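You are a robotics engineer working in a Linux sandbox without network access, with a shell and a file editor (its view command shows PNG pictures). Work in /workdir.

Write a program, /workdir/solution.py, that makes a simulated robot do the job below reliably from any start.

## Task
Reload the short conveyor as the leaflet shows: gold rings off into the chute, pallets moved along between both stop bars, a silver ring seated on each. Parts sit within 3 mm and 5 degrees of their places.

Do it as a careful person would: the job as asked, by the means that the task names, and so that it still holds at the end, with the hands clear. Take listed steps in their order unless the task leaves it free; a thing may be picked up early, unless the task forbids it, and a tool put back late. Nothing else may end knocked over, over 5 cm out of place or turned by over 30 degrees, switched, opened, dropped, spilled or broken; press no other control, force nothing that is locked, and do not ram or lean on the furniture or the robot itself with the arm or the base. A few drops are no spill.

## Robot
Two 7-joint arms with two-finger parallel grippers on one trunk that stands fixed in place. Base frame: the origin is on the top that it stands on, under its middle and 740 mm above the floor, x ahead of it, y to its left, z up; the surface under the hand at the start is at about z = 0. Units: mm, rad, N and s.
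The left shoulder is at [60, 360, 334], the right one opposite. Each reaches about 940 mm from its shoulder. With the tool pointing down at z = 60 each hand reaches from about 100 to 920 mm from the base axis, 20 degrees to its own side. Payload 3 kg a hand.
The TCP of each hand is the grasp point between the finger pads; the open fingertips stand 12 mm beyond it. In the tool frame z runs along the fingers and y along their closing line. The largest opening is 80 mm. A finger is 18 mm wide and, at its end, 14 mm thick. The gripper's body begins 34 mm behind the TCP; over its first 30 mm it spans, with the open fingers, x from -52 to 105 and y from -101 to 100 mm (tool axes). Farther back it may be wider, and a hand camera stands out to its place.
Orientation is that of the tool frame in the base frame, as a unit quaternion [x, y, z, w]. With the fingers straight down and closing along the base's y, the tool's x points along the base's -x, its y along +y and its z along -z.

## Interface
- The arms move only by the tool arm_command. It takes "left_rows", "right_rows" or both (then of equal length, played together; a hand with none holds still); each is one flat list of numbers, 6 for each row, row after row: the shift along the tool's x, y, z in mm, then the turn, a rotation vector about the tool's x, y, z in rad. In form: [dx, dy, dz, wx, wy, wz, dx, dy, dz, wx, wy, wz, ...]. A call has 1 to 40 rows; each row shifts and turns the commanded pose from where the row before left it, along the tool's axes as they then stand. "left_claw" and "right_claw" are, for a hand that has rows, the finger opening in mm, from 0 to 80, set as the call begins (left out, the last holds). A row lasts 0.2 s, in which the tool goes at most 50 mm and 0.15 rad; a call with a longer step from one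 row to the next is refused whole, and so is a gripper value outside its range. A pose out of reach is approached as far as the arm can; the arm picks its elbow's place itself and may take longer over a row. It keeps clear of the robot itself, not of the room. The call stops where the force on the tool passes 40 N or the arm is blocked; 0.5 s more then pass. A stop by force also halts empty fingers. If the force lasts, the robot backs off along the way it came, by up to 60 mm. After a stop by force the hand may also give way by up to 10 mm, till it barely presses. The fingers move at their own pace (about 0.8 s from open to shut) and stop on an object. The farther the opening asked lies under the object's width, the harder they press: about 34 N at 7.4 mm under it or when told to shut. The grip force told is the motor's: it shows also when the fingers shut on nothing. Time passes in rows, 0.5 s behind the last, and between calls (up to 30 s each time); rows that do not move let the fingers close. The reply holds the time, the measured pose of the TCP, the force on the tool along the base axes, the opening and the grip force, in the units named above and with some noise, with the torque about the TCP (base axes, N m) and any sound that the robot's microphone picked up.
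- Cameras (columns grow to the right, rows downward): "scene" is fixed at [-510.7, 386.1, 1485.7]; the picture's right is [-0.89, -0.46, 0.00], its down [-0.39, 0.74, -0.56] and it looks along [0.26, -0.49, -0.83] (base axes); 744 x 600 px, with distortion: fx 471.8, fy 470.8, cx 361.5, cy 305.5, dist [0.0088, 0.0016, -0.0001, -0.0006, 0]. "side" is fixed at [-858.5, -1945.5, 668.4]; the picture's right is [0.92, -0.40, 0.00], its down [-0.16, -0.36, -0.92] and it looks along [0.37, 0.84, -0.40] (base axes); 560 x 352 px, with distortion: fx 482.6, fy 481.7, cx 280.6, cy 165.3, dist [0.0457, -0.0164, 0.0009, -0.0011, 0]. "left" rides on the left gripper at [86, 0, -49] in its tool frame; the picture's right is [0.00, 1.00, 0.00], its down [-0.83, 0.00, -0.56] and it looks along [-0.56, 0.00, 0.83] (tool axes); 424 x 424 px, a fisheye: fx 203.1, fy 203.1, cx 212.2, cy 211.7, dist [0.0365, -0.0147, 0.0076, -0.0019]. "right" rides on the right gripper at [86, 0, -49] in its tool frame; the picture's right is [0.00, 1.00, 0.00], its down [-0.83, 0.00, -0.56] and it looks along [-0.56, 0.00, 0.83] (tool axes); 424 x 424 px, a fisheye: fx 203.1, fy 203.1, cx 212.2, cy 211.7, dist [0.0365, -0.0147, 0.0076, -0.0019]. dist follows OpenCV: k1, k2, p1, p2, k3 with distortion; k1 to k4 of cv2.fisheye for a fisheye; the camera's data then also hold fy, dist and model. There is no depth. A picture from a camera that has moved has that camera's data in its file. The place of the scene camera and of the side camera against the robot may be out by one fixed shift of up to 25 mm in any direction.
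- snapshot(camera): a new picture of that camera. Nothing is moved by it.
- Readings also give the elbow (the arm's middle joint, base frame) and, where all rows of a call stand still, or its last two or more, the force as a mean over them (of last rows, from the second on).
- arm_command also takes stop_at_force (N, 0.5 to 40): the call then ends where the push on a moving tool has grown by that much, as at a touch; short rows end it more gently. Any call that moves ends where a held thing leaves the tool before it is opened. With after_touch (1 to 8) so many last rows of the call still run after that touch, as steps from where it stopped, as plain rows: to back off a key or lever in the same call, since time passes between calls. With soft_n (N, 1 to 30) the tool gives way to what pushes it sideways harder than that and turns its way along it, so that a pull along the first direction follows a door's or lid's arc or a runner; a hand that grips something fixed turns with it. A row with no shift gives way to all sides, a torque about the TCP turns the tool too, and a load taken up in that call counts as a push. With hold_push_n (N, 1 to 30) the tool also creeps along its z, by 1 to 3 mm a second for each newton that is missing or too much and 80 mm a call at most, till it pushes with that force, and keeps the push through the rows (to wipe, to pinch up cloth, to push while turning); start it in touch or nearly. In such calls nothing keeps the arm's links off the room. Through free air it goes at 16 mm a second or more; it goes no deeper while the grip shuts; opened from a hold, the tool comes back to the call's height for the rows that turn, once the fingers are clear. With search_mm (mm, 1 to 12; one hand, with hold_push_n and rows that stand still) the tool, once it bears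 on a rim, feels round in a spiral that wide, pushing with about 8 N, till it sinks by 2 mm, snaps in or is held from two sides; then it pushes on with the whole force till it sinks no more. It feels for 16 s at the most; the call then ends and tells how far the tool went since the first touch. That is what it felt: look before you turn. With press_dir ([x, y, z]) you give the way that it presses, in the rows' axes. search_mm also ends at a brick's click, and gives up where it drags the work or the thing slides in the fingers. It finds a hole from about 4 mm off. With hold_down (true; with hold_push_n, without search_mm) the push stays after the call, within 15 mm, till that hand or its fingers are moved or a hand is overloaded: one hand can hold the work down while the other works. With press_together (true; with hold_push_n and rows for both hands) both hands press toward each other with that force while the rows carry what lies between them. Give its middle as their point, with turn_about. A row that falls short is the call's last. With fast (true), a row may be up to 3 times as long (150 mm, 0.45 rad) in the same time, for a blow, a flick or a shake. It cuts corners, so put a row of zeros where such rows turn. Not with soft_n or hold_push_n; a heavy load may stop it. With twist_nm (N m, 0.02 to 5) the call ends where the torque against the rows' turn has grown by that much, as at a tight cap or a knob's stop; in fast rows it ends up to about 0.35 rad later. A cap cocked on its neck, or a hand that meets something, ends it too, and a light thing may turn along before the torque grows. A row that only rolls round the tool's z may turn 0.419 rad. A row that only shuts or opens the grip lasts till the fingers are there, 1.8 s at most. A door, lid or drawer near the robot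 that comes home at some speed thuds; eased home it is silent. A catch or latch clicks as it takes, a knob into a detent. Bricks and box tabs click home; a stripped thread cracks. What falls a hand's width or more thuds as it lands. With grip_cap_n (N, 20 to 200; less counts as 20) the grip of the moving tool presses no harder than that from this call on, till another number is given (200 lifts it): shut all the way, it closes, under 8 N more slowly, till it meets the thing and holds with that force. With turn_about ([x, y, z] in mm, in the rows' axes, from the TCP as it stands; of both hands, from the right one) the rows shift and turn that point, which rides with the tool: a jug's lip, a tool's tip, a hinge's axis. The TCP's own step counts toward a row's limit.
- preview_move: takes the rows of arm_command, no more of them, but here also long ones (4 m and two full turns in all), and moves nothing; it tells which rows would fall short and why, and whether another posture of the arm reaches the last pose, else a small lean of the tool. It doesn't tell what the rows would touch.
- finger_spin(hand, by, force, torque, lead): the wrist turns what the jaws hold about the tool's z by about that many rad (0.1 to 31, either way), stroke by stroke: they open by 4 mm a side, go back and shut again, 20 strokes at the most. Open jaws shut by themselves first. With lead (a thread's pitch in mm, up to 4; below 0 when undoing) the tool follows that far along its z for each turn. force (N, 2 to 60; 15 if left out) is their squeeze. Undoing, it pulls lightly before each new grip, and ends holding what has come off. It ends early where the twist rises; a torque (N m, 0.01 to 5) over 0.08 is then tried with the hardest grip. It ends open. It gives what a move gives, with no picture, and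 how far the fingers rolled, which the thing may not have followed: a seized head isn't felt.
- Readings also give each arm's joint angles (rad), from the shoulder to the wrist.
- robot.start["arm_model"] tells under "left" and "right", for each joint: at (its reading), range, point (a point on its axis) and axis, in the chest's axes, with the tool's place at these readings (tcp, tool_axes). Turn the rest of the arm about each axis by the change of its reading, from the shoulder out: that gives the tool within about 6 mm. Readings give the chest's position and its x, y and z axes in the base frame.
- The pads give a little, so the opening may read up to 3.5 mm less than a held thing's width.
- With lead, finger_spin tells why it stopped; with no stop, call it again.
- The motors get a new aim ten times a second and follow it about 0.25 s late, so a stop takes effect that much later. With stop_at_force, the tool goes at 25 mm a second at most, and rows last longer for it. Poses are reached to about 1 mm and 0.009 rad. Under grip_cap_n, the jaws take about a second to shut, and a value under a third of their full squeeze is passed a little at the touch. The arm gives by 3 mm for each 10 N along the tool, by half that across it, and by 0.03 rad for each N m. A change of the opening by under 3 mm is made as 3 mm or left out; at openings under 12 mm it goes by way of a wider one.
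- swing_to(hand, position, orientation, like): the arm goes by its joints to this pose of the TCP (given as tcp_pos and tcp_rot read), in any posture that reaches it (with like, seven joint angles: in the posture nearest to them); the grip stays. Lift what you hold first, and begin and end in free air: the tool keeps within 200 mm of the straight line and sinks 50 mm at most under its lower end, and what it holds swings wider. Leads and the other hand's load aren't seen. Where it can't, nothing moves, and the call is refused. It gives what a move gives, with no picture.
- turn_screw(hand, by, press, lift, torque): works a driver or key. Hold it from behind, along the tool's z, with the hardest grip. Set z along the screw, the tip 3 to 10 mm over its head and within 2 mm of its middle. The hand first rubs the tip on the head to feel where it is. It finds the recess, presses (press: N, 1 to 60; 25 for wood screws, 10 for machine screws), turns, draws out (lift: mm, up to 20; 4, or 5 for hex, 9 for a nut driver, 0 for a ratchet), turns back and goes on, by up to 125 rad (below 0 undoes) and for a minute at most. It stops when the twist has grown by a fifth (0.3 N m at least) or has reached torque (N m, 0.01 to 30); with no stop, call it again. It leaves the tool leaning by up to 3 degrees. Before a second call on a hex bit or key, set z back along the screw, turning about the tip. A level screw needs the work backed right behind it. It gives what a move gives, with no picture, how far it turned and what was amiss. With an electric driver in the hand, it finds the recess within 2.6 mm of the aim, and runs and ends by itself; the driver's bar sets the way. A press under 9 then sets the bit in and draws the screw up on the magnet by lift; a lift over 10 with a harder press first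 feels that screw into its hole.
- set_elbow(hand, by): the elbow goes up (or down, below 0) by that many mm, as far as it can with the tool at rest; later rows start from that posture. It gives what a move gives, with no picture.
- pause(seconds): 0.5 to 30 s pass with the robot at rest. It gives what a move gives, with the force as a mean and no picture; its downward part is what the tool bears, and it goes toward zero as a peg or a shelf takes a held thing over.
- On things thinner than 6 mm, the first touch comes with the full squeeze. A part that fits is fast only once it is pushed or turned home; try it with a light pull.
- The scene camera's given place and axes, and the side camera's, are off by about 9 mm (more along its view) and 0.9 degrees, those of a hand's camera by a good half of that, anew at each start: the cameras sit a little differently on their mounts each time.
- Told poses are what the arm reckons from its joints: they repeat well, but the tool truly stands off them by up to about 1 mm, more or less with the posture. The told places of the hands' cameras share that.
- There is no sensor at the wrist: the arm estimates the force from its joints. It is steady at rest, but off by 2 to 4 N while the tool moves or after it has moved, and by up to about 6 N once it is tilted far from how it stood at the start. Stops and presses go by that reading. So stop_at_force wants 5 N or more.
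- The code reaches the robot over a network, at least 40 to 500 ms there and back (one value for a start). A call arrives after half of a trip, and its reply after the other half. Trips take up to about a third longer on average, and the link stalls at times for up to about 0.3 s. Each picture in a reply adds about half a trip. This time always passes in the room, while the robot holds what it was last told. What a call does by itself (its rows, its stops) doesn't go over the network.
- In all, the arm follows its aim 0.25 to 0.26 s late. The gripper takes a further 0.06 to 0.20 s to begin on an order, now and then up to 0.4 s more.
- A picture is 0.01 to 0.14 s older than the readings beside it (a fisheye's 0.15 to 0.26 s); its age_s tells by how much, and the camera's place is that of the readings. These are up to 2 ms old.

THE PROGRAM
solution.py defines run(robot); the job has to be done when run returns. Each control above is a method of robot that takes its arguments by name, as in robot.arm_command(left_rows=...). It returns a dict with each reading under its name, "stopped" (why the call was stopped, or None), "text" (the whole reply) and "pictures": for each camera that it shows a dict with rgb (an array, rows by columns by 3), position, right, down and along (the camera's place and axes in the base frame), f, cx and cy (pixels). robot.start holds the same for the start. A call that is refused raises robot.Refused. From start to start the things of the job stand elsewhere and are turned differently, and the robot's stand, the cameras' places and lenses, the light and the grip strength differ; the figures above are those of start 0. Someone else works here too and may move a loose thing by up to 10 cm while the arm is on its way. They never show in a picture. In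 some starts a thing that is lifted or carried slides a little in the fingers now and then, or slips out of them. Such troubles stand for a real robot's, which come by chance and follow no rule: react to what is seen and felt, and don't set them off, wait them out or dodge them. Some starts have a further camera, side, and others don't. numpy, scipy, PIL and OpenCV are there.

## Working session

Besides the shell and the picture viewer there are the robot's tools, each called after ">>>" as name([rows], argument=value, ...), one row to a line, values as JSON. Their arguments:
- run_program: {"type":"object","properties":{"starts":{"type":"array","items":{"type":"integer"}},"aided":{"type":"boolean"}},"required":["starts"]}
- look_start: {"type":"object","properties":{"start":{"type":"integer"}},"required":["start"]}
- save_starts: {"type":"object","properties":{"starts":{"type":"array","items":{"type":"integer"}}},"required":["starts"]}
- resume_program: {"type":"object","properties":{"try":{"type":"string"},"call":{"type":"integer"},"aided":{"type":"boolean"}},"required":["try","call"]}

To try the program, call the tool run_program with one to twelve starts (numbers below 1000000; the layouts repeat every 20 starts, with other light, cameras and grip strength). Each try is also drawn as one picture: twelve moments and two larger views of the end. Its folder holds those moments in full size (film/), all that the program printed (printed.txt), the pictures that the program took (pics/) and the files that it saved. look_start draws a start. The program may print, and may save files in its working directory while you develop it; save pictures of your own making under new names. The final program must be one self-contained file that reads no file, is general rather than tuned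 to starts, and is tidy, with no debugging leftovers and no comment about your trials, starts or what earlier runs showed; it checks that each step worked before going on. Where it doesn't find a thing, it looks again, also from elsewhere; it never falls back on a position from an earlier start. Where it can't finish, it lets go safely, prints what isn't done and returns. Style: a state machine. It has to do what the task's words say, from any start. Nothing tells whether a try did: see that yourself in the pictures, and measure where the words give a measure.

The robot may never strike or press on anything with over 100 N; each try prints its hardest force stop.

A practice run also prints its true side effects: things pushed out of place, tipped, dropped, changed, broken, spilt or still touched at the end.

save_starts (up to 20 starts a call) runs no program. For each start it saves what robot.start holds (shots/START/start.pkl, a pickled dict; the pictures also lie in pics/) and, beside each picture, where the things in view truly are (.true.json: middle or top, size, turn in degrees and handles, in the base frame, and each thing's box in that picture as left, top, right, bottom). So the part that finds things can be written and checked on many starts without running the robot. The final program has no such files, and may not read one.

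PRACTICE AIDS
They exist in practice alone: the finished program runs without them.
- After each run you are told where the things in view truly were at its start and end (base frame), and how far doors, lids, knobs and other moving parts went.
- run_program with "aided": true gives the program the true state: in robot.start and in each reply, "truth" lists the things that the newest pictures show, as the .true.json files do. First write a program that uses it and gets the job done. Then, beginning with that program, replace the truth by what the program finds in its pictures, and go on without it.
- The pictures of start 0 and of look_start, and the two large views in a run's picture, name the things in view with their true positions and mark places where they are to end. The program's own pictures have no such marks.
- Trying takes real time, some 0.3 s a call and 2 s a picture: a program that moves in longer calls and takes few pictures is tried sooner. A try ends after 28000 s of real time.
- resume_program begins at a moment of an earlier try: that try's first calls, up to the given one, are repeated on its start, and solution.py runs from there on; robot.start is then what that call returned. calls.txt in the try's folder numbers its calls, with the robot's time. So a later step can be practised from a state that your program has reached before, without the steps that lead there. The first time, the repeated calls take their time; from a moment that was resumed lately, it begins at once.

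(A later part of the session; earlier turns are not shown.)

```bash
cd /workdir && ls && wc -l src/*.py && cat mk.sh && cat src/a_head.py
```

```text
M1.pkl
M7.pkl
body.py
c1.py
c2.py
c3.py
c4.py
cal0.py
collect.py
dbg.py
drop.py
exp1.py
lib0.py
mk.sh
pics
runs
sh.py
shots
solution.py
src
src_v1
start0
t0.py
t1.py
t10.py
t2.py
t3.py
t4.out
t4.py
t5.py
t6.py
t7.py
t8.py
t9.py
tl.py
u0.py
u1.py
u2.py
u3.py
u4.py
u5.py
v
  110 src/a_head.py
  176 src/b_vision.py
  320 src/b_vision2.py
  194 src/c_arm.py
  516 src/d_job.py
 1316 total
#!/bin/bash
cd /workdir
if [ "$1" = final ]; then cat src/*.py > solution.py; else cat src/*.py dbg.py > solution.py; fi
if [ "$1" = drop ]; then sed "s/__ONLY__/$2/; s/__DROPS__/$3/" drop.py >> solution.py; fi
python -c "import solution" && wc -l solution.py
"""Reload the short conveyor.

Order of work, as on the leaflet: gold rings into the chute, red stop bar into the
far holes, pallets along to the red bar, yellow stop bar behind them, a silver ring
onto each pallet.  Everything is measured with the two hand cameras, which are first
calibrated on the conveyor's pin holes.  Units are mm, N and rad unless a name or a
comment says degrees.
"""
from dataclasses import dataclass, field
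from enum import Enum, auto
from itertools import product

import cv2
import numpy as np
from scipy.ndimage import gaussian_filter1d, maximum_filter
from scipy.optimize import least_squares
from scipy.signal import find_peaks
from scipy.spatial.transform import Rotation

# ---------------------------------------------------------------------------
# Dimensions.  The conveyor's frame has its origin on the table under the middle of
# the conveyor, x across it (toward the chute) and y along it (toward the chute's
# closed end).  A part's frame has its origin in the middle of its top face.
# ---------------------------------------------------------------------------
DECK_Z = 60.0
PIN_X = 46.0
HOLE_Z = 59.0
HOLE_Y = {"yellow": -13.0, "red": -345.0}

PLATE_Z, BOSS_Z, PEG_Z = 74.0, 87.0, 99.0
PALLET_WIDTH, PEG_WIDTH = 104.0, 22.0
PALLET_Y = (-284.7, -180.4, -76.1)

CHUTE_TOP = (125.0, 265.0, 60.0)    # middle of the chute, level with its side walls
CHUTE_HALF = (33.75, 106.7)         # from there to the side walls and to the end wall
CHUTE_FLOOR_Z = 50.0
CHUTE_Y = (338.0, 277.3, 216.6)

RING_WIDTH, RING_HEIGHT = 58.0, 22.0
RING_EDGES = (11.5, 28.7)       # radii of the bore and the rim
RING_BANDS = {"gold": (13.85, 26.2), "silver": (13.6, 26.0)}     # mean radii of the bright hub and rim faces
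BAR_LENGTH, BAR_WIDTH, BAR_HEIGHT, PIN_LENGTH = 116.0, 16.0, 24.0, 12.0

UP = np.array([0.0, 0.0, 1.0])


# ---------------------------------------------------------------------------
# Geometry
# ---------------------------------------------------------------------------
def unit(v):
    return v / np.maximum(np.linalg.norm(v, axis=-1, keepdims=True), 1e-9)


def turn(rotvec):
    return Rotation.from_rotvec(rotvec).as_matrix()


def yawed(degrees):
    return turn(np.radians(degrees) * UP)


def pitched(degrees):
    return turn([0, np.radians(degrees), 0])


def wrap(angle, period):
    return (angle + period / 2) % period - period / 2


@dataclass
class Pose:
    pos: np.ndarray
    rot: np.ndarray = field(default_factory=lambda: np.eye(3))

    def __post_init__(self):
        self.pos = np.array(self.pos, float)

    def __matmul__(self, other):
        return Pose(self.apply(other.pos), self.rot @ other.rot)

    def apply(self, points):
        return np.asarray(points, float) @ self.rot.T + self.pos

    def local(self, points):
        return (np.asarray(points, float) - self.pos) @ self.rot

    def inverse(self):
        return Pose(-self.pos @ self.rot, self.rot.T)

    def raised(self, dz):
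        return Pose(self.pos + dz * UP, self.rot)

    def turned(self, degrees):
        """Turned about its own z axis."""
        return Pose(self.pos, self.rot @ yawed(degrees))

    def at_height(self, z):
        return self.raised(z - self.pos[2])

    @property
    def yaw(self):
        """Heading of the x axis, in degrees."""
        return np.degrees(np.arctan2(self.rot[1, 0], self.rot[0, 0]))

    @property
    def tilt(self):
        """Angle of the z axis from the vertical, in degrees."""
        return np.degrees(np.arccos(np.clip(self.rot[2, 2], -1, 1)))
```

```bash
cd /workdir && cat src/b_vision.py
```

```text
# ---------------------------------------------------------------------------
# Pictures
# ---------------------------------------------------------------------------
class View:
    """One picture of a hand camera, with the hand's pose and opening at that time."""

    def __init__(self, picture, tool, opening, mount):
        self.picture, self.tool, self.opening = picture, tool, opening
        u, _, vt = np.linalg.svd(np.column_stack([picture[k] for k in ("right", "down", "along")]))
        self.told = Pose(picture["position"], u @ vt)
        self.remount(mount)
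        r, g, b = np.moveaxis(np.asarray(picture["rgb"], np.float32), 2, 0)
        grey = (r + g + b) / 3
        self.channels = {"light": np.log(grey + 8), "grey": grey, "red": r - g, "yellow": (r + g) / 2 - b}

    def remount(self, mount):
        """Apply the camera's mounting error: a shift and a turn in its own axes."""
        self.camera = self.told @ Pose(mount[:3], turn(mount[3:]))

    def project(self, points):
        x, y, z = np.moveaxis(self.camera.local(points), -1, 0)
        pic, radius = self.picture, np.maximum(np.hypot(x, y), 1e-9)
        angle = np.arctan2(radius, z)
        scale = angle * np.polyval([*pic["dist"][::-1], 1.0], angle ** 2) / radius
        return np.stack([pic["cx"] + pic["f"] * x * scale, pic["cy"] + pic["fy"] * y * scale], -1)

    def sample(self, channel, points):
        """Values of a channel at a two-dimensional array of places in space."""
        return cv2.remap(self.channels[channel], self.project(points).astype(np.float32), None,
                         cv2.INTER_LINEAR, borderMode=cv2.BORDER_REPLICATE)

    def behind(self, place, z):
        """The place at height `z` that looks to be where `place` is."""
        eye = self.camera.pos
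        return eye + (place - eye) * (z - eye[2]) / (place[2] - eye[2])

    def sees(self, points):
        """Which places lie in the picture and are not hidden by the hand."""
        pixels, size = self.project(points), np.array(self.channels["grey"].shape[::-1])
        seen = np.all((pixels > 2) & (pixels < size - 3), axis=-1)
        seen &= np.linalg.norm(pixels - size / 2, axis=-1) < 0.53 * size[0]
        eye = self.tool.local(self.camera.pos)
        ray = self.tool.local(points) - eye
        for face in (9.0, -9.0):
            share = (face - eye[0]) / np.minimum(ray[..., 0], -1e-6)
            beside = np.abs(eye[1] + share * ray[..., 1]) - self.opening / 2
            z = eye[2] + share * ray[..., 2]
            finger = (beside > 0) & (z < 12) & (beside < np.where(z < -6, 28, 16))
            seen &= ~((share < 1) & (finger | (z < -31)))
        return seen


def grid(centre, half, step):
    """A level square of places round `centre`, indexed [x, y]."""
    line = np.arange(-half, half + step / 2, step)
    return centre + np.stack([*np.meshgrid(line, line, indexing="ij"), np.zeros((len(line),) * 2)], -1)


def radii(half, step):
    return np.linalg.norm(grid(np.zeros(3), half, step), axis=-1)


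def peaks(score, least, apart):
    """Indices of a map's local maxima, best first."""
    found = np.argwhere((score >= least) & (score == maximum_filter(score, apart)))
    return sorted(map(tuple, found), key=lambda index: -score[index])


# ---------------------------------------------------------------------------
# Fitting outlines
# ---------------------------------------------------------------------------
@dataclass
class Outline:
    """Points on a part's visible lines, in the part's frame."""
    points: np.ndarray
    outward: np.ndarray     # level directions across the lines
    split: int              # the points before and from this index must each agree with a picture
    channel: str
    band: float = 0.0       # half width of a bright band; 0 for an edge
    sign: float = 1.0       # 1: the edge is brighter inside, -1: darker inside, 0: either
    depth: float = 0.0      # height of the side face under an edge

    def placed(self, pose, view):
        """The points in space; where a side face shows, its foot is the outline."""
        points, outward = pose.apply(self.points), self.outward @ pose.rot.T
        facing = np.sum((view.camera.pos - points) * outward, axis=1) > 0
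        return points - self.depth * facing[:, None] * pose.rot[:, 2], outward


def circles(all_radii, count):
    angle = np.linspace(0, 2 * np.pi, count, endpoint=False)
    outward = np.column_stack([np.cos(angle), np.sin(angle), 0 * angle])
    return np.vstack([r * outward for r in all_radii]), np.vstack([outward] * len(all_radii))


def sides(*specs):
    """Straight lines, each as (heading of its normal in degrees, distance, half length, points, z)."""
    points, outward = [], []
    for heading, distance, half, count, z in specs:
        normal, along, _ = yawed(heading).T
        points += [distance * normal + t * along + z * UP for t in np.linspace(-half, half, count)]
        outward += [normal] * count
    return np.array(points), np.array(outward)


def bar_outline(colour, on_side):
    width, height = (BAR_HEIGHT, BAR_WIDTH) if on_side else (BAR_WIDTH, BAR_HEIGHT)
    bevel = 0.2
    ends = [(heading, BAR_LENGTH / 2 - bevel, width / 2 - 3, 8, 0) for heading in (0, 180)]
    flanks = [(heading, width / 2 - bevel, BAR_LENGTH / 2 - 4, 28, 0) for heading in (90, 270)]
    return Outline(*sides(*ends, *flanks), 16, colour, depth=height)


RINGS = {colour: Outline(*circles(bands, 48), 48, "light", band=2.5) for colour, bands in RING_BANDS.items()}
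RING_BACK = Outline(*circles(RING_EDGES, 48), 48, "light", sign=0.0)
PALLET = Outline(*sides(*[(heading, PALLET_WIDTH / 2, 21, 12, 0) for heading in (0, 180)],
                        *[(heading, 55.15, 14, 12, 0) for heading in (45, 135, 225, 315)]),
                 24, "grey", sign=-1.0, depth=10.0)
CHUTE = Outline(*sides((90, CHUTE_HALF[1], 28, 16, 5), *[(heading, CHUTE_HALF[0], 95, 40, 0) for heading in (0, 180)]),
                16, "light", band=1.5)


def trace(view, outline, pose, reach):
    """Look across the outline for the real lines: the places found, and how strong they are."""
    step = 0.25
    points, outward = outline.placed(pose, view)
    blur = 0.8 * outline.band or np.linalg.norm(pose.pos - view.camera.pos) / 200
    margin = int(3 * blur / step)
    offsets = step * np.arange(-int(reach / step) - margin, int(reach / step) + margin + 1)
    profile = view.sample(outline.channel, points[:, None] + offsets[:, None] * outward[:, None])
    order = 2 if outline.band else 1
    response = gaussian_filter1d(profile, blur / step, axis=1, order=order)
    response = -outline.sign * response if outline.sign else np.abs(response)
    response = response[:, margin:-margin] * (blur / step) ** order
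    index, best = np.arange(len(points)), response[:, 1:-1].argmax(axis=1) + 1
    before, peak, after = (response[index, best + k] for k in (-1, 0, 1))
    shift = (before - after) / np.minimum(2 * (before + after - 2 * peak), -1e-9)
    found = points + (offsets[margin + best] + step * np.clip(shift, -1, 1))[:, None] * outward
    return points, outward, found, np.where(peak >= np.maximum(before, after), peak, 0.0)


def fit(views, outline, guess, slack, reaches=(4.0, 3.0, 2.0, 1.5, 1.5)):
    """Fit an outline to pictures, starting from `guess`.

    `slack` tells how far the guess may be off, along and about its own axes (mm and
    degrees).  Returns the pose and the share of the visible outline that agrees with it.
    """
    pose, agreement = guess, 0.0
    axes = np.kron(np.eye(2), guess.rot)
    stiffness = axes / np.r_[slack[:3], np.radians(slack[3:])] ** 2 @ axes.T
    for reach in reaches:
        rows, errors, strengths, groups = [], [], [], []
        for view in views:
            points, outward, found, strength = trace(view, outline, pose, reach)
            normal = unit(np.cross(found - view.camera.pos, np.cross(outward, pose.rot[:, 2])))
            seen = view.sees(points)
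            rows.append(np.hstack([normal, np.cross(points - pose.pos, normal)])[seen])
            errors.append(np.sum(normal * (found - points), axis=1)[seen])
            strengths.append(strength[seen])
            groups.append(np.flatnonzero(seen) < outline.split)
        rows, errors, strengths, groups = map(np.concatenate, (rows, errors, strengths, groups))
        if len(errors) < len(outline.points) / 3 or groups.all() or not groups.any():
            return guess, 0.0
        clear = strengths > max(0.25 * np.percentile(strengths, 70), 1e-3)
        offset = np.r_[pose.pos - guess.pos, Rotation.from_matrix(pose.rot @ guess.rot.T).as_rotvec()]
        move = np.zeros(6)
        for width in (reach, reach / 2, reach / 4):
            weights = clear / (1 + ((errors - rows @ move) / width) ** 2) ** 2
            move = np.linalg.solve(rows.T * weights @ rows + stiffness,
                                   rows.T * weights @ errors - stiffness @ offset)
        pose = Pose(pose.pos + move[:3], turn(move[3:]) @ pose.rot)
        agrees = clear & (np.abs(errors - rows @ move) < 0.9)
        agreement = min(agrees[groups].mean(), agrees[~groups].mean())
    return pose, agreement
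```

```bash
cd /workdir && cat src/b_vision2.py
```

```text
# ---------------------------------------------------------------------------
# Finding the conveyor and calibrating a camera on it
# ---------------------------------------------------------------------------
HOLES = np.array([[x, y, HOLE_Z] for y in HOLE_Y.values() for x in (PIN_X, -PIN_X)])


def dark_spots(view, centre, half, step=1.0):
    """Round dark spots of a pin hole's size on an evenly bright ground, best first."""
    places = grid(centre, half, step)
    light = cv2.GaussianBlur(view.sample("light", places), None, 1.2 / step)
    collar = (np.abs(radii(9, step) - 8.5) < step / 2 + 0.1).astype(np.uint8)
    low, high = cv2.erode(light, collar), cv2.dilate(light, collar)
    score = (low - light - (high - low) / 2) * view.sees(places)
    return [places[index] for index in peaks(score, 0.3, int(10 / step))]


def hole_pixel(view, guess):
    """Where in the picture the hole near `guess` lies, or None."""
    spots = dark_spots(view, guess, 16, 0.5)
    if not spots:
        return None
    centre, radius = spots[0], radii(9, 0.25)
    for _ in range(2):
        places = grid(centre, 9, 0.25)
        if not view.sees(places).all():
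            return None
        grey = view.sample("grey", places)
        ground, depth = np.median(grey[(radius > 7) & (radius < 9)]), grey[radius < 2].mean()
        weight = np.clip(2 * (ground - grey) / max(ground - depth, 1.0) - 0.5, 1e-6, 1) * (radius < 7)
        centre = np.average(places, axis=(0, 1), weights=weight[..., None] * np.ones(3))
    return view.project(centre)


def find_conveyor(views):
    """The conveyor's frame from its four pin holes, or None."""
    spots = np.array([spot for view in views
                      for spot in dark_spots(view, view.camera.at_height(HOLE_Z).pos, 360)[:40]])
    best, least = None, 9.0
    for one in spots:
        for other in spots:
            gap = one - other
            if abs(np.linalg.norm(gap) - (HOLES[0, 1] - HOLES[2, 1])) > 30 or gap[1] < 2 * abs(gap[0]):
                continue
            rot = yawed(np.degrees(np.arctan2(-gap[0], gap[1])))
            across = rot @ (HOLES[1] - HOLES[0])
            miss = max(np.linalg.norm(spots - hole - across, axis=1).min() for hole in (one, other))
            if miss < least:
                best, least = Pose((one + other - rot @ (HOLES[0] + HOLES[2])) / 2, rot), miss
    return best


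def calibrate(views, belt, slack):
    """Fit the camera's mounting error and the conveyor's frame to the holes in `views`.

    `slack` tells how far `belt` may be off (x, y, z in mm, heading in degrees).
    Returns (mount, belt), or None where the pictures do not settle them.
    """
    def frame(x):
        return Pose(belt.pos + x[6:9], yawed(x[9]) @ belt.rot)

    def misses(x):
        for view in views:
            view.remount(x[:6])
        holes = frame(x).apply(HOLES)
        return np.concatenate([view.project(holes[k]) - pixel for view, k, pixel in sightings])

    x, spread = np.zeros(10), np.r_[[5.0] * 3, [0.007] * 3, slack]
    for _ in range(3):
        sightings = [(view, k, hole_pixel(view, hole)) for view in views
                     for k, hole in enumerate(frame(x).apply(HOLES))]
        sightings = [s for s in sightings if s[2] is not None]
        if len(sightings) < 10:
            return None
        x = least_squares(lambda x: np.r_[misses(x) / 0.3, x / spread], x, x_scale=spread, loss="soft_l1").x
        typical = np.median(np.abs(misses(x)))
    return (x[:6], frame(x)) if typical < 0.4 else None


# ---------------------------------------------------------------------------
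# Finding the parts
# ---------------------------------------------------------------------------
RING_LEVELS = (24, 48, 72, 92, 109, 122)    # heights at which pictures are searched for rings


@dataclass
class Part:
    kind: str               # "gold", "silver", "red", "yellow" or "pallet"
    pose: Pose              # of the face that lies on top
    roll: int = 0           # in degrees: 90 for a bar on its side, 180 for a part that is upside down

    @property
    def is_ring(self):
        return self.kind in RINGS

    @property
    def outline(self):
        if self.is_ring:
            return RING_BACK if self.roll else RINGS[self.kind]
        return PALLET if self.kind == "pallet" else bar_outline(self.kind, self.roll == 90)

    @property
    def width(self):
        """Of what the fingers take."""
        if self.kind in HOLE_Y:
            return BAR_HEIGHT if self.roll == 90 else BAR_WIDTH
        return RING_WIDTH if self.is_ring else PEG_WIDTH

    @property
    def height(self):
        """From its top face down to its lowest point."""
        return RING_HEIGHT if self.is_ring else self.outline.depth + (0 if self.roll else PIN_LENGTH)

    def at(self, pose):
        return Part(self.kind, pose, self.roll)

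    def fitted(self, views, shift, slope=0.01):
        """The part as pictures show it within about `shift` mm and `slope` degrees, and the agreement."""
        if self.is_ring:
            slack, reaches = (shift, shift, 3 * shift, slope, slope, 0.01), (4, 3, 2, 1.5, 1.5)
        else:
            rise = 1.5 if self.kind == "pallet" else 3 * shift
            slack, reaches = (shift, shift, rise, 0.01, slope, shift), (shift + 1, 0.7 * shift + 1, 3, 2, 1.5)
        pose, agreement = fit(views, self.outline, self.pose, slack, reaches)
        return self.at(pose), agreement

    def refitted(self, views, drops=(0.0,)):
        """The part as new pictures show it close to its last pose, or None."""
        part, agreement = best_of(self.at(self.pose.raised(-drop)).fitted(views, 3) for drop in drops)
        return part if agreement > 0.4 else None


def best_of(fits):
    return max(fits, key=lambda result: result[1])


def ring_likeness(view, places, step):
    """Correlation of the picture with a level ring's face, at each place."""
    radius = radii(27, step)
    inside = ((radius > 12.4) & (radius < 27.6)).astype(np.float32)
    inside /= inside.sum()
    face = np.clip(np.abs(radius - 20.25) - 3.75, -1, 1)
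    face -= np.sum(face * inside)
    kernel = (face * inside / np.sqrt(np.sum(face ** 2 * inside))).astype(np.float32)
    light = view.sample("light", places)
    light -= light.mean()
    variance = cv2.filter2D(light ** 2, -1, inside) - cv2.filter2D(light, -1, inside) ** 2
    return cv2.filter2D(light, -1, kernel) / np.sqrt(np.maximum(variance, 0) + 0.1 ** 2) * view.sees(places)


def ring_at(view, place):
    """A ring at `place`, of the colour that the picture shows there."""
    face = (place + circles((14, 18, 22, 26), 24)[0])[None]
    golden = np.percentile(view.sample("yellow", face) / (view.sample("grey", face) + 5), 70) > 0.35
    return Part("gold" if golden else "silver", Pose(place))


def distinct(view, scored):
    """Of (score, place) pairs, the best place along each line of sight."""
    places = []
    for _, place in sorted(scored, key=lambda pair: -pair[0]):
        sight = unit(place - view.camera.pos)
        if all(np.linalg.norm(np.cross(other - view.camera.pos, sight)) > 20 for other in places):
            places.append(place)
    return places


def find_rings(view, centre, half):
    """The level rings, face up, that a picture shows within `half` of `centre`."""
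    step, scored = 1.5, []
    for z in RING_LEVELS:
        places = grid(np.r_[centre[:2], z], half + 30, step)
        score = ring_likeness(view, places, step)
        scored += [(score[index], places[index]) for index in peaks(score, 0.4, 15)]
    fits = [ring_at(view, place).fitted([view], 5) for place in distinct(view, scored)]
    return [ring for ring, agreement in fits if agreement > 0.6]


def spot_rings(view, centre, half):
    """Roughly where a picture shows rings in any attitude, by the ellipses of their bores and rims."""
    step, kernels, scored = 1.5, [], []
    x, y, _ = np.moveaxis(grid(np.zeros(3), 33, step), -1, 0)
    for tilt, heading in [(0, 0), *product((27, 40), range(0, 180, 30))]:
        axis, squash = np.exp(1j * np.radians(heading)), np.cos(np.radians(tilt))
        spot = (x + 1j * y) / axis
        weight = sum(np.exp(-((np.hypot(spot.real / squash, spot.imag) - r) / 1.3) ** 2 / 2) / r for r in RING_EDGES)
        normal = np.angle((spot.real / squash ** 2 + 1j * spot.imag) * axis)
        kernels.append(np.float32([np.cos(2 * normal), np.sin(2 * normal)] * weight / weight.sum()))
    for z in RING_LEVELS:
        places = grid(np.r_[centre[:2], z], half + 30, step)
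        gx, gy = np.gradient(cv2.GaussianBlur(view.sample("light", places), None, 0.7))
        edges = np.float32([gx ** 2 - gy ** 2, 2 * gx * gy] / (gx ** 2 + gy ** 2 + 0.04 ** 2) * view.sees(places))
        score = np.max([sum(cv2.filter2D(e, -1, k) for e, k in zip(edges, kernel)) for kernel in kernels], axis=0)
        scored += [(score[index], places[index]) for index in peaks(score, 0.62, 15)]
    return [ring_at(view, place) for place in distinct(view, scored)]


def is_plain(view, ring):
    """Whether the face of a ring that lies on top has no groove."""
    steps = np.arange(14.0, 26.5, 0.5)
    profile = view.sample("light", ring.pose.apply(circles(steps, 36)[0]).reshape(len(steps), 36, 3)).mean(axis=1)
    return np.std(profile - np.polyval(np.polyfit(steps, profile, 1), steps)) < 0.025


def spot_bars(view, colour, centre, half):
    """Roughly where a picture shows stop bars of one colour."""
    places = grid(np.r_[centre[:2], 50.0], half + BAR_LENGTH / 2, 1.0)
    share = {name: cv2.GaussianBlur(view.sample(name, places) / (view.sample("grey", places) + 10), None, 1)
             for name in ("red", "yellow")}
    is_red = share["red"] > np.maximum(0.5, share["yellow"])
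    mask = is_red if colour == "red" else (share["yellow"] > 0.6) & ~is_red
    mask = cv2.morphologyEx((mask & view.sees(places)).astype(np.uint8), cv2.MORPH_OPEN, np.ones((5, 5), np.uint8))
    count, labels = cv2.connectedComponents(mask)
    bars = []
    for label in range(1, count):
        patch = places[labels == label]
        if len(patch) < 800:
            continue
        axis = np.linalg.eigh(np.cov(patch[:, :2].T))[1][:, 1]
        frame = Pose(patch.mean(axis=0), yawed(wrap(np.degrees(np.arctan2(axis[1], axis[0])), 180)))
        low, high = np.percentile(frame.local(patch), (0.5, 99.5), axis=0)
        length, width, _ = high - low
        if length > 2 * width and width > 11:
            z = view.camera.pos[2] + (frame.pos - view.camera.pos)[2] * BAR_LENGTH / (length + 2)
            bars.append(Part(colour, Pose(view.behind(frame.apply((low + high) / 2), np.clip(z, 16, 110)), frame.rot)))
    return bars


def shows_pins(view, bar):
    """Whether the pins of a bar stand up from the face that lies on top."""
    patches = bar.pose.apply([grid([x, 0, 0], 1.5, 1).reshape(-1, 3) for x in (0, PIN_X, -PIN_X)])
    middle, *ends = np.mean(view.sample(bar.kind, patches) / (view.sample("grey", patches) + 10), axis=1)
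    return min(ends) < 0.4 * middle


def pin_side(view, bar):
    """Which way along its y (1 or -1) the pins of a bar point that lies on an even ground."""
    def ribbing(side):
        patches = [bar.pose.apply(grid([x, side * (BAR_HEIGHT + PIN_LENGTH) / 2, -BAR_WIDTH / 2], 7, 0.5)[:, 8:-8])
                   for x in (PIN_X, -PIN_X)]
        return sum(view.sample("light", patch).mean(axis=1).std() for patch in patches)

    return max((1, -1), key=ribbing)


def find_bars(view, colour, centre, half):
    """The level, upright stop bars of one colour that a picture shows."""
    fits = [bar.fitted([view], 7) for bar in spot_bars(view, colour, centre, half)]
    return [bar for bar, agreement in fits if agreement > 0.6 and not shows_pins(view, bar)]


def find_pallets(view, belt):
    """The pallets that a picture shows on the conveyor, in the order of their y."""
    track = np.arange(-345.0, 346.0, 2.0)
    contrast = []
    for y in track:
        points, outward = PALLET.placed(belt @ Pose([0, y, PLATE_Z]), view)
        inner, outer = view.sample("light", np.stack([points - 5 * outward, points + 5 * outward]))
        seen = view.sees(points)
        contrast.append(np.percentile((outer - inner)[seen], 25) if seen.mean() > 0.5 else 0.0)
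    pallets = []
    for index in find_peaks(np.r_[0, gaussian_filter1d(contrast, 1.5), 0], height=0.3, distance=45)[0]:
        guess = belt @ Pose([0, track[index - 1], PLATE_Z])
        pose, agreement = fit([view], PALLET, guess, (3, 5, 1.5, 0.01, 0.01, 3), (6, 4, 2, 1.5))
        if agreement > 0.55:
            pallets.append(Part("pallet", pose.at_height(guess.pos[2])))
    return pallets


def find_parts(view, kind, belt, half):
    """The level, upright parts of one kind that a picture shows within `half` of the place under the camera."""
    if kind == "pallet":
        return find_pallets(view, belt)
    if kind in HOLE_Y:
        return find_bars(view, kind, view.camera.pos, half)
    return [ring for ring in find_rings(view, view.camera.pos, half) if ring.kind == kind]


def spot_parts(view, kind, belt, half):
    """Likewise, but in any attitude and only roughly placed."""
    if kind in HOLE_Y:
        return spot_bars(view, kind, view.camera.pos, half)
    pallets = find_pallets(view, belt)
    if kind == "pallet":
        return pallets
    rings = find_rings(view, view.camera.pos, half)
    known = [ring.pose.pos for ring in rings] + [pallet.pose.at_height(BOSS_Z).pos for pallet in pallets]
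    rings += [ring for ring in spot_rings(view, view.camera.pos, half)
              if all(np.linalg.norm(view.behind(ring.pose.pos, place[2]) - place) > 15 for place in known)]
    return [ring for ring in rings if ring.kind == kind]


def resolve(views, rough):
    """The attitude and place of a spotted ring or bar from several pictures, or None."""
    def best(roll):
        if rough.is_ring:
            slopes = [np.eye(3)] + [yawed(heading) @ pitched(30) @ yawed(-heading) for heading in range(0, 360, 60)]
        else:
            slopes = [rough.pose.rot @ pitched(slope) for slope in (0, -25, 25)]
        guesses = [Pose(views[0].behind(rough.pose.pos, z), rot) for z in range(18, 125, 12) for rot in slopes]
        return best_of(Part(rough.kind, guess, roll).fitted(views, 9, 20) for guess in guesses)

    if rough.is_ring:
        part, agreement = best(180)
        if agreement < 0.5 or not is_plain(views[0], part):
            part, agreement = best(0)
    else:
        part, agreement = best_of((best(0), best(90)))
        if not part.roll and shows_pins(views[0], part):
            part.roll = 180
    if part.pose.tilt < (6 if part.is_ring else 3):
        part, agreement = part.at(Pose(part.pose.pos, yawed(part.pose.yaw))).fitted(views, 3)
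    return part if agreement > 0.4 else None


def nearest(parts, place, within):
    """The part nearest to a place as seen from above, if it lies within that distance."""
    distances = [np.linalg.norm((part.pose.pos - place)[:2]) for part in parts]
    return parts[int(np.argmin(distances))] if parts and min(distances) < within else None
```

```bash
cd /workdir && cat src/c_arm.py
```

```text
# ---------------------------------------------------------------------------
# Arms
# ---------------------------------------------------------------------------
LEAN = 28.0             # degrees; with this lean the hand camera looks almost straight down
CAMERA = np.array([86.0, 0.0, -49.0])
CRUISE_Z = 135.0        # from this height on, an empty hand clears everything on the conveyor
FREE, CAREFUL, SLOW = 40.0, 15.0, 4.0   # mm a row


class Slipped(Exception):
    """The held part has left the fingers."""


class Blocked(Exception):
    """A move did not get where it should."""


def hand(pos, yaw=0.0, lean=LEAN):
    """Tool pose with the fingers down and leaning toward -x, then turned by `yaw`."""
    return Pose(pos, yawed(yaw) @ pitched(lean) @ np.diag([-1.0, 1.0, -1.0]))


def hand_at_depth(depth, offset=0.0, lean=LEAN):
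    """Tool pose in a part's frame, with the fingertips' lowest corner `depth` under its top."""
    drop = 12 * np.cos(np.radians(lean)) + 9 * abs(np.sin(np.radians(lean)))
    return hand([offset, 0, drop - depth], 0, lean)


def hand_viewing(place, distance, yaw=0.0, lean=LEAN):
    """Tool pose from which the camera has `place` in the middle of its picture."""
    sight = unit(np.array([-0.56, 0.0, 0.83]))
    tool = hand(place, yaw, lean)
    return Pose(tool.apply(-distance * sight - CAMERA), tool.rot)


class Arm:
    def __init__(self, robot, side, readings):
        self.robot, self.side, self.readings = robot, side, readings
        self.mount = np.zeros(6)
        self.belt = None        # the conveyor's frame as this arm measures it

    @property
    def tool(self):
        return Pose(self.readings[self.side + "_tcp_pos"],
                    Rotation.from_quat(self.readings[self.side + "_tcp_rot"]).as_matrix())

    @property
    def opening(self):
        return self.readings[self.side + "_grip_width"]

    def command(self, rows, opening=None, **options):
        """Play rows; returns why they were stopped, or None."""
        options[self.side + "_rows"] = np.ravel(rows).tolist()
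        if opening is not None:
            options[self.side + "_claw"] = float(opening)
        try:
            self.readings.update(self.robot.arm_command(**options))
        except self.robot.Refused as refusal:
            raise Blocked(str(refusal)) from refusal
        stopped = self.readings["stopped"]
        if stopped and "left the tool" in stopped:
            raise Slipped
        return stopped

    def rows_to(self, goal, pace, start=None):
        start = start or self.tool
        shift = goal.pos - start.pos
        swing = Rotation.from_matrix(start.rot.T @ goal.rot).as_rotvec()
        count = int(max(np.linalg.norm(shift) / pace, np.linalg.norm(swing) / 0.12)) + 1
        return [np.r_[shift @ start.rot @ turn(swing * k / count), swing] / count for k in range(count)]

    def move(self, goal, pace=FREE, opening=None):
        """Go straight to `goal` through free air."""
        rows = self.rows_to(goal, pace)
        for first in range(0, len(rows), 40):
            stopped = self.command(rows[first:first + 40], opening)
            if stopped:
                raise Blocked(stopped)
        if np.linalg.norm(self.tool.pos - goal.pos) > 10:
            raise Blocked("the pose is out of reach")

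    def settle(self, goal):
        """Take out what is left of the way to `goal` after a move."""
        for _ in range(3):
            if np.linalg.norm(self.tool.pos - goal.pos) < 0.5:
                return
            self.move(goal, CAREFUL)

    def feel(self, goal, force):
        """Go slowly toward `goal` until the tool meets something; returns the way that is left."""
        distance = np.linalg.norm(goal.pos - self.tool.pos)
        self.command(self.rows_to(goal, max(SLOW, distance / 39)), stop_at_force=force)
        return np.linalg.norm(goal.pos - self.tool.pos)

    def press(self, rows, **options):
        """Play rows while pressing straight down with a light force."""
        self.command(rows, hold_push_n=10, press_dir=(-UP @ self.tool.rot).tolist(), **options)

    def grip(self, opening):
        self.command(np.zeros((2, 6)), opening)

    def rise(self, z=CRUISE_Z):
        if self.tool.pos[2] < z - 3:
            self.move(self.tool.at_height(z), CAREFUL)

    def travel(self, goal, opening=None):
        """Go to a pose at or above the cruising height."""
        self.rise()
        self.move(goal, FREE, opening)

    def reaches(self, *poses):
        """Whether the arm can go straight through these poses."""
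        starts = (self.tool, *poses)
        rows = [row for start, goal in zip(starts, poses) for row in self.rows_to(goal, 50, start)]
        try:
            reply = self.robot.preview_move(**{self.side + "_rows": np.ravel(rows).tolist()})
        except self.robot.Refused:
            return False
        return "every row is in reach" in reply["text"]

    def look(self):
        self.readings.update(self.robot.pause(seconds=0.5))
        picture = self.robot.snapshot(camera=self.side)["pictures"][self.side]
        return View(picture, self.tool, self.opening, self.mount)

    def look_at(self, place, yaw=0.0, distance=140.0):
        """Take a picture of `place` from above, with the empty hand wide open."""
        goal = hand_viewing(place, distance, yaw)
        self.travel(goal.at_height(max(goal.pos[2], CRUISE_Z)), opening=80)
        return self.look()


# ---------------------------------------------------------------------------
# Room for the hand
# ---------------------------------------------------------------------------
@dataclass
class Block:
    """Something that stands up to `top`: a box of half sizes `half`, or a disc of that radius."""
    top: Pose
    half: tuple

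    def covers(self, points, margin=1.5):
        offset = np.abs(self.top.local(points)[:, :2])
        if len(self.half) == 1:
            return np.linalg.norm(offset, axis=1) < self.half[0] + margin
        return np.all(offset < np.add(self.half, margin), axis=1)


def fixed_blocks(belt):
    """The table, the conveyor with its chute and bar holder, and the leaflet's side of the table."""
    x, y, z = CHUTE_TOP
    boxes = [((0, 0, 0), (2000, 2000)), ((0, 0, DECK_Z), (70, 396)), ((160, 30, 18), (64, 42)),
             (CHUTE_TOP, np.add(CHUTE_HALF, 2)), ((x, y + CHUTE_HALF[1], z + 5), (36, 2))]
    boxes += [((440 + height / 2.2, 0, height + 30), (200, 260)) for height in range(0, 270, 30)]
    return [Block(belt @ Pose(top), tuple(half)) for top, half in boxes]


def part_blocks(part):
    level = Pose(part.pose.pos, yawed(part.pose.yaw))
    if part.is_ring:
        return [Block(level.raised(RING_WIDTH / 2 * np.sin(np.radians(part.pose.tilt))), (RING_WIDTH / 2,))]
    if part.kind == "pallet":
        return [Block(level.raised(1), (52, 26)), Block(level.raised(1), (26, 52)), Block(level.raised(1), (55,)),
                Block(level.raised(BOSS_Z - PLATE_Z), (26,)), Block(level.raised(PEG_Z - PLATE_Z), (PEG_WIDTH / 2,))]
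    return [Block(Pose(part.pose.apply([x, 0, 0]), level.rot), (BAR_LENGTH / 8, part.width / 2))
            for x in np.array([-3, -1, 1, 3]) * BAR_LENGTH / 8]


def finger_blocks(tool, opening):
    """Stand-ins for whatever the fingertips have met."""
    tips = [tool.apply([0, side * (opening / 2 + 7), 14]) for side in (-1, 1)]
    return [Block(Pose(tip), (8,)) for tip in tips]


def is_clear(part, way, blocks):
    """Whether a part can be slid along `way` without running into something."""
    half = (RING_WIDTH / 2.5,) * 2 if part.is_ring else (BAR_LENGTH / 2 - 2, part.width / 2 - 2)
    points = part.pose.apply([(x, y, 0) for x in np.linspace(-half[0], half[0], 9) for y in (-half[1], half[1])])
    foot = points[:, 2].min() - part.height
    return not any(np.any(block.covers(points + share * way, 0) & ~block.covers(points, 0))
                   for block in blocks if block.top.pos[2] > foot + 5 for share in (0.5, 1))


def lack_of_room(tool, narrow, wide, blocks):
    """How much higher the hand must be to clear `blocks` at all openings from `narrow` to `wide`."""
    tips = [(x, side * y, 12) for x in (-9, 0, 9) for side in (-1, 1)
            for y in np.linspace(narrow / 2, wide / 2 + 14, 8)]
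    knuckles = [(x, side * (wide / 2 + 26), -20) for x in (-9, 9) for side in (-1, 1)]
    body = [(x, y, -34) for x in np.linspace(-52, 105, 17) for y in np.linspace(-100, 100, 21)
            if x < 45 or abs(y) < 45]
    points = tool.apply(tips + knuckles + body)
    return max(np.max(block.top.pos[2] + 0.5 - points[block.covers(points), 2], initial=0.0) for block in blocks)
```

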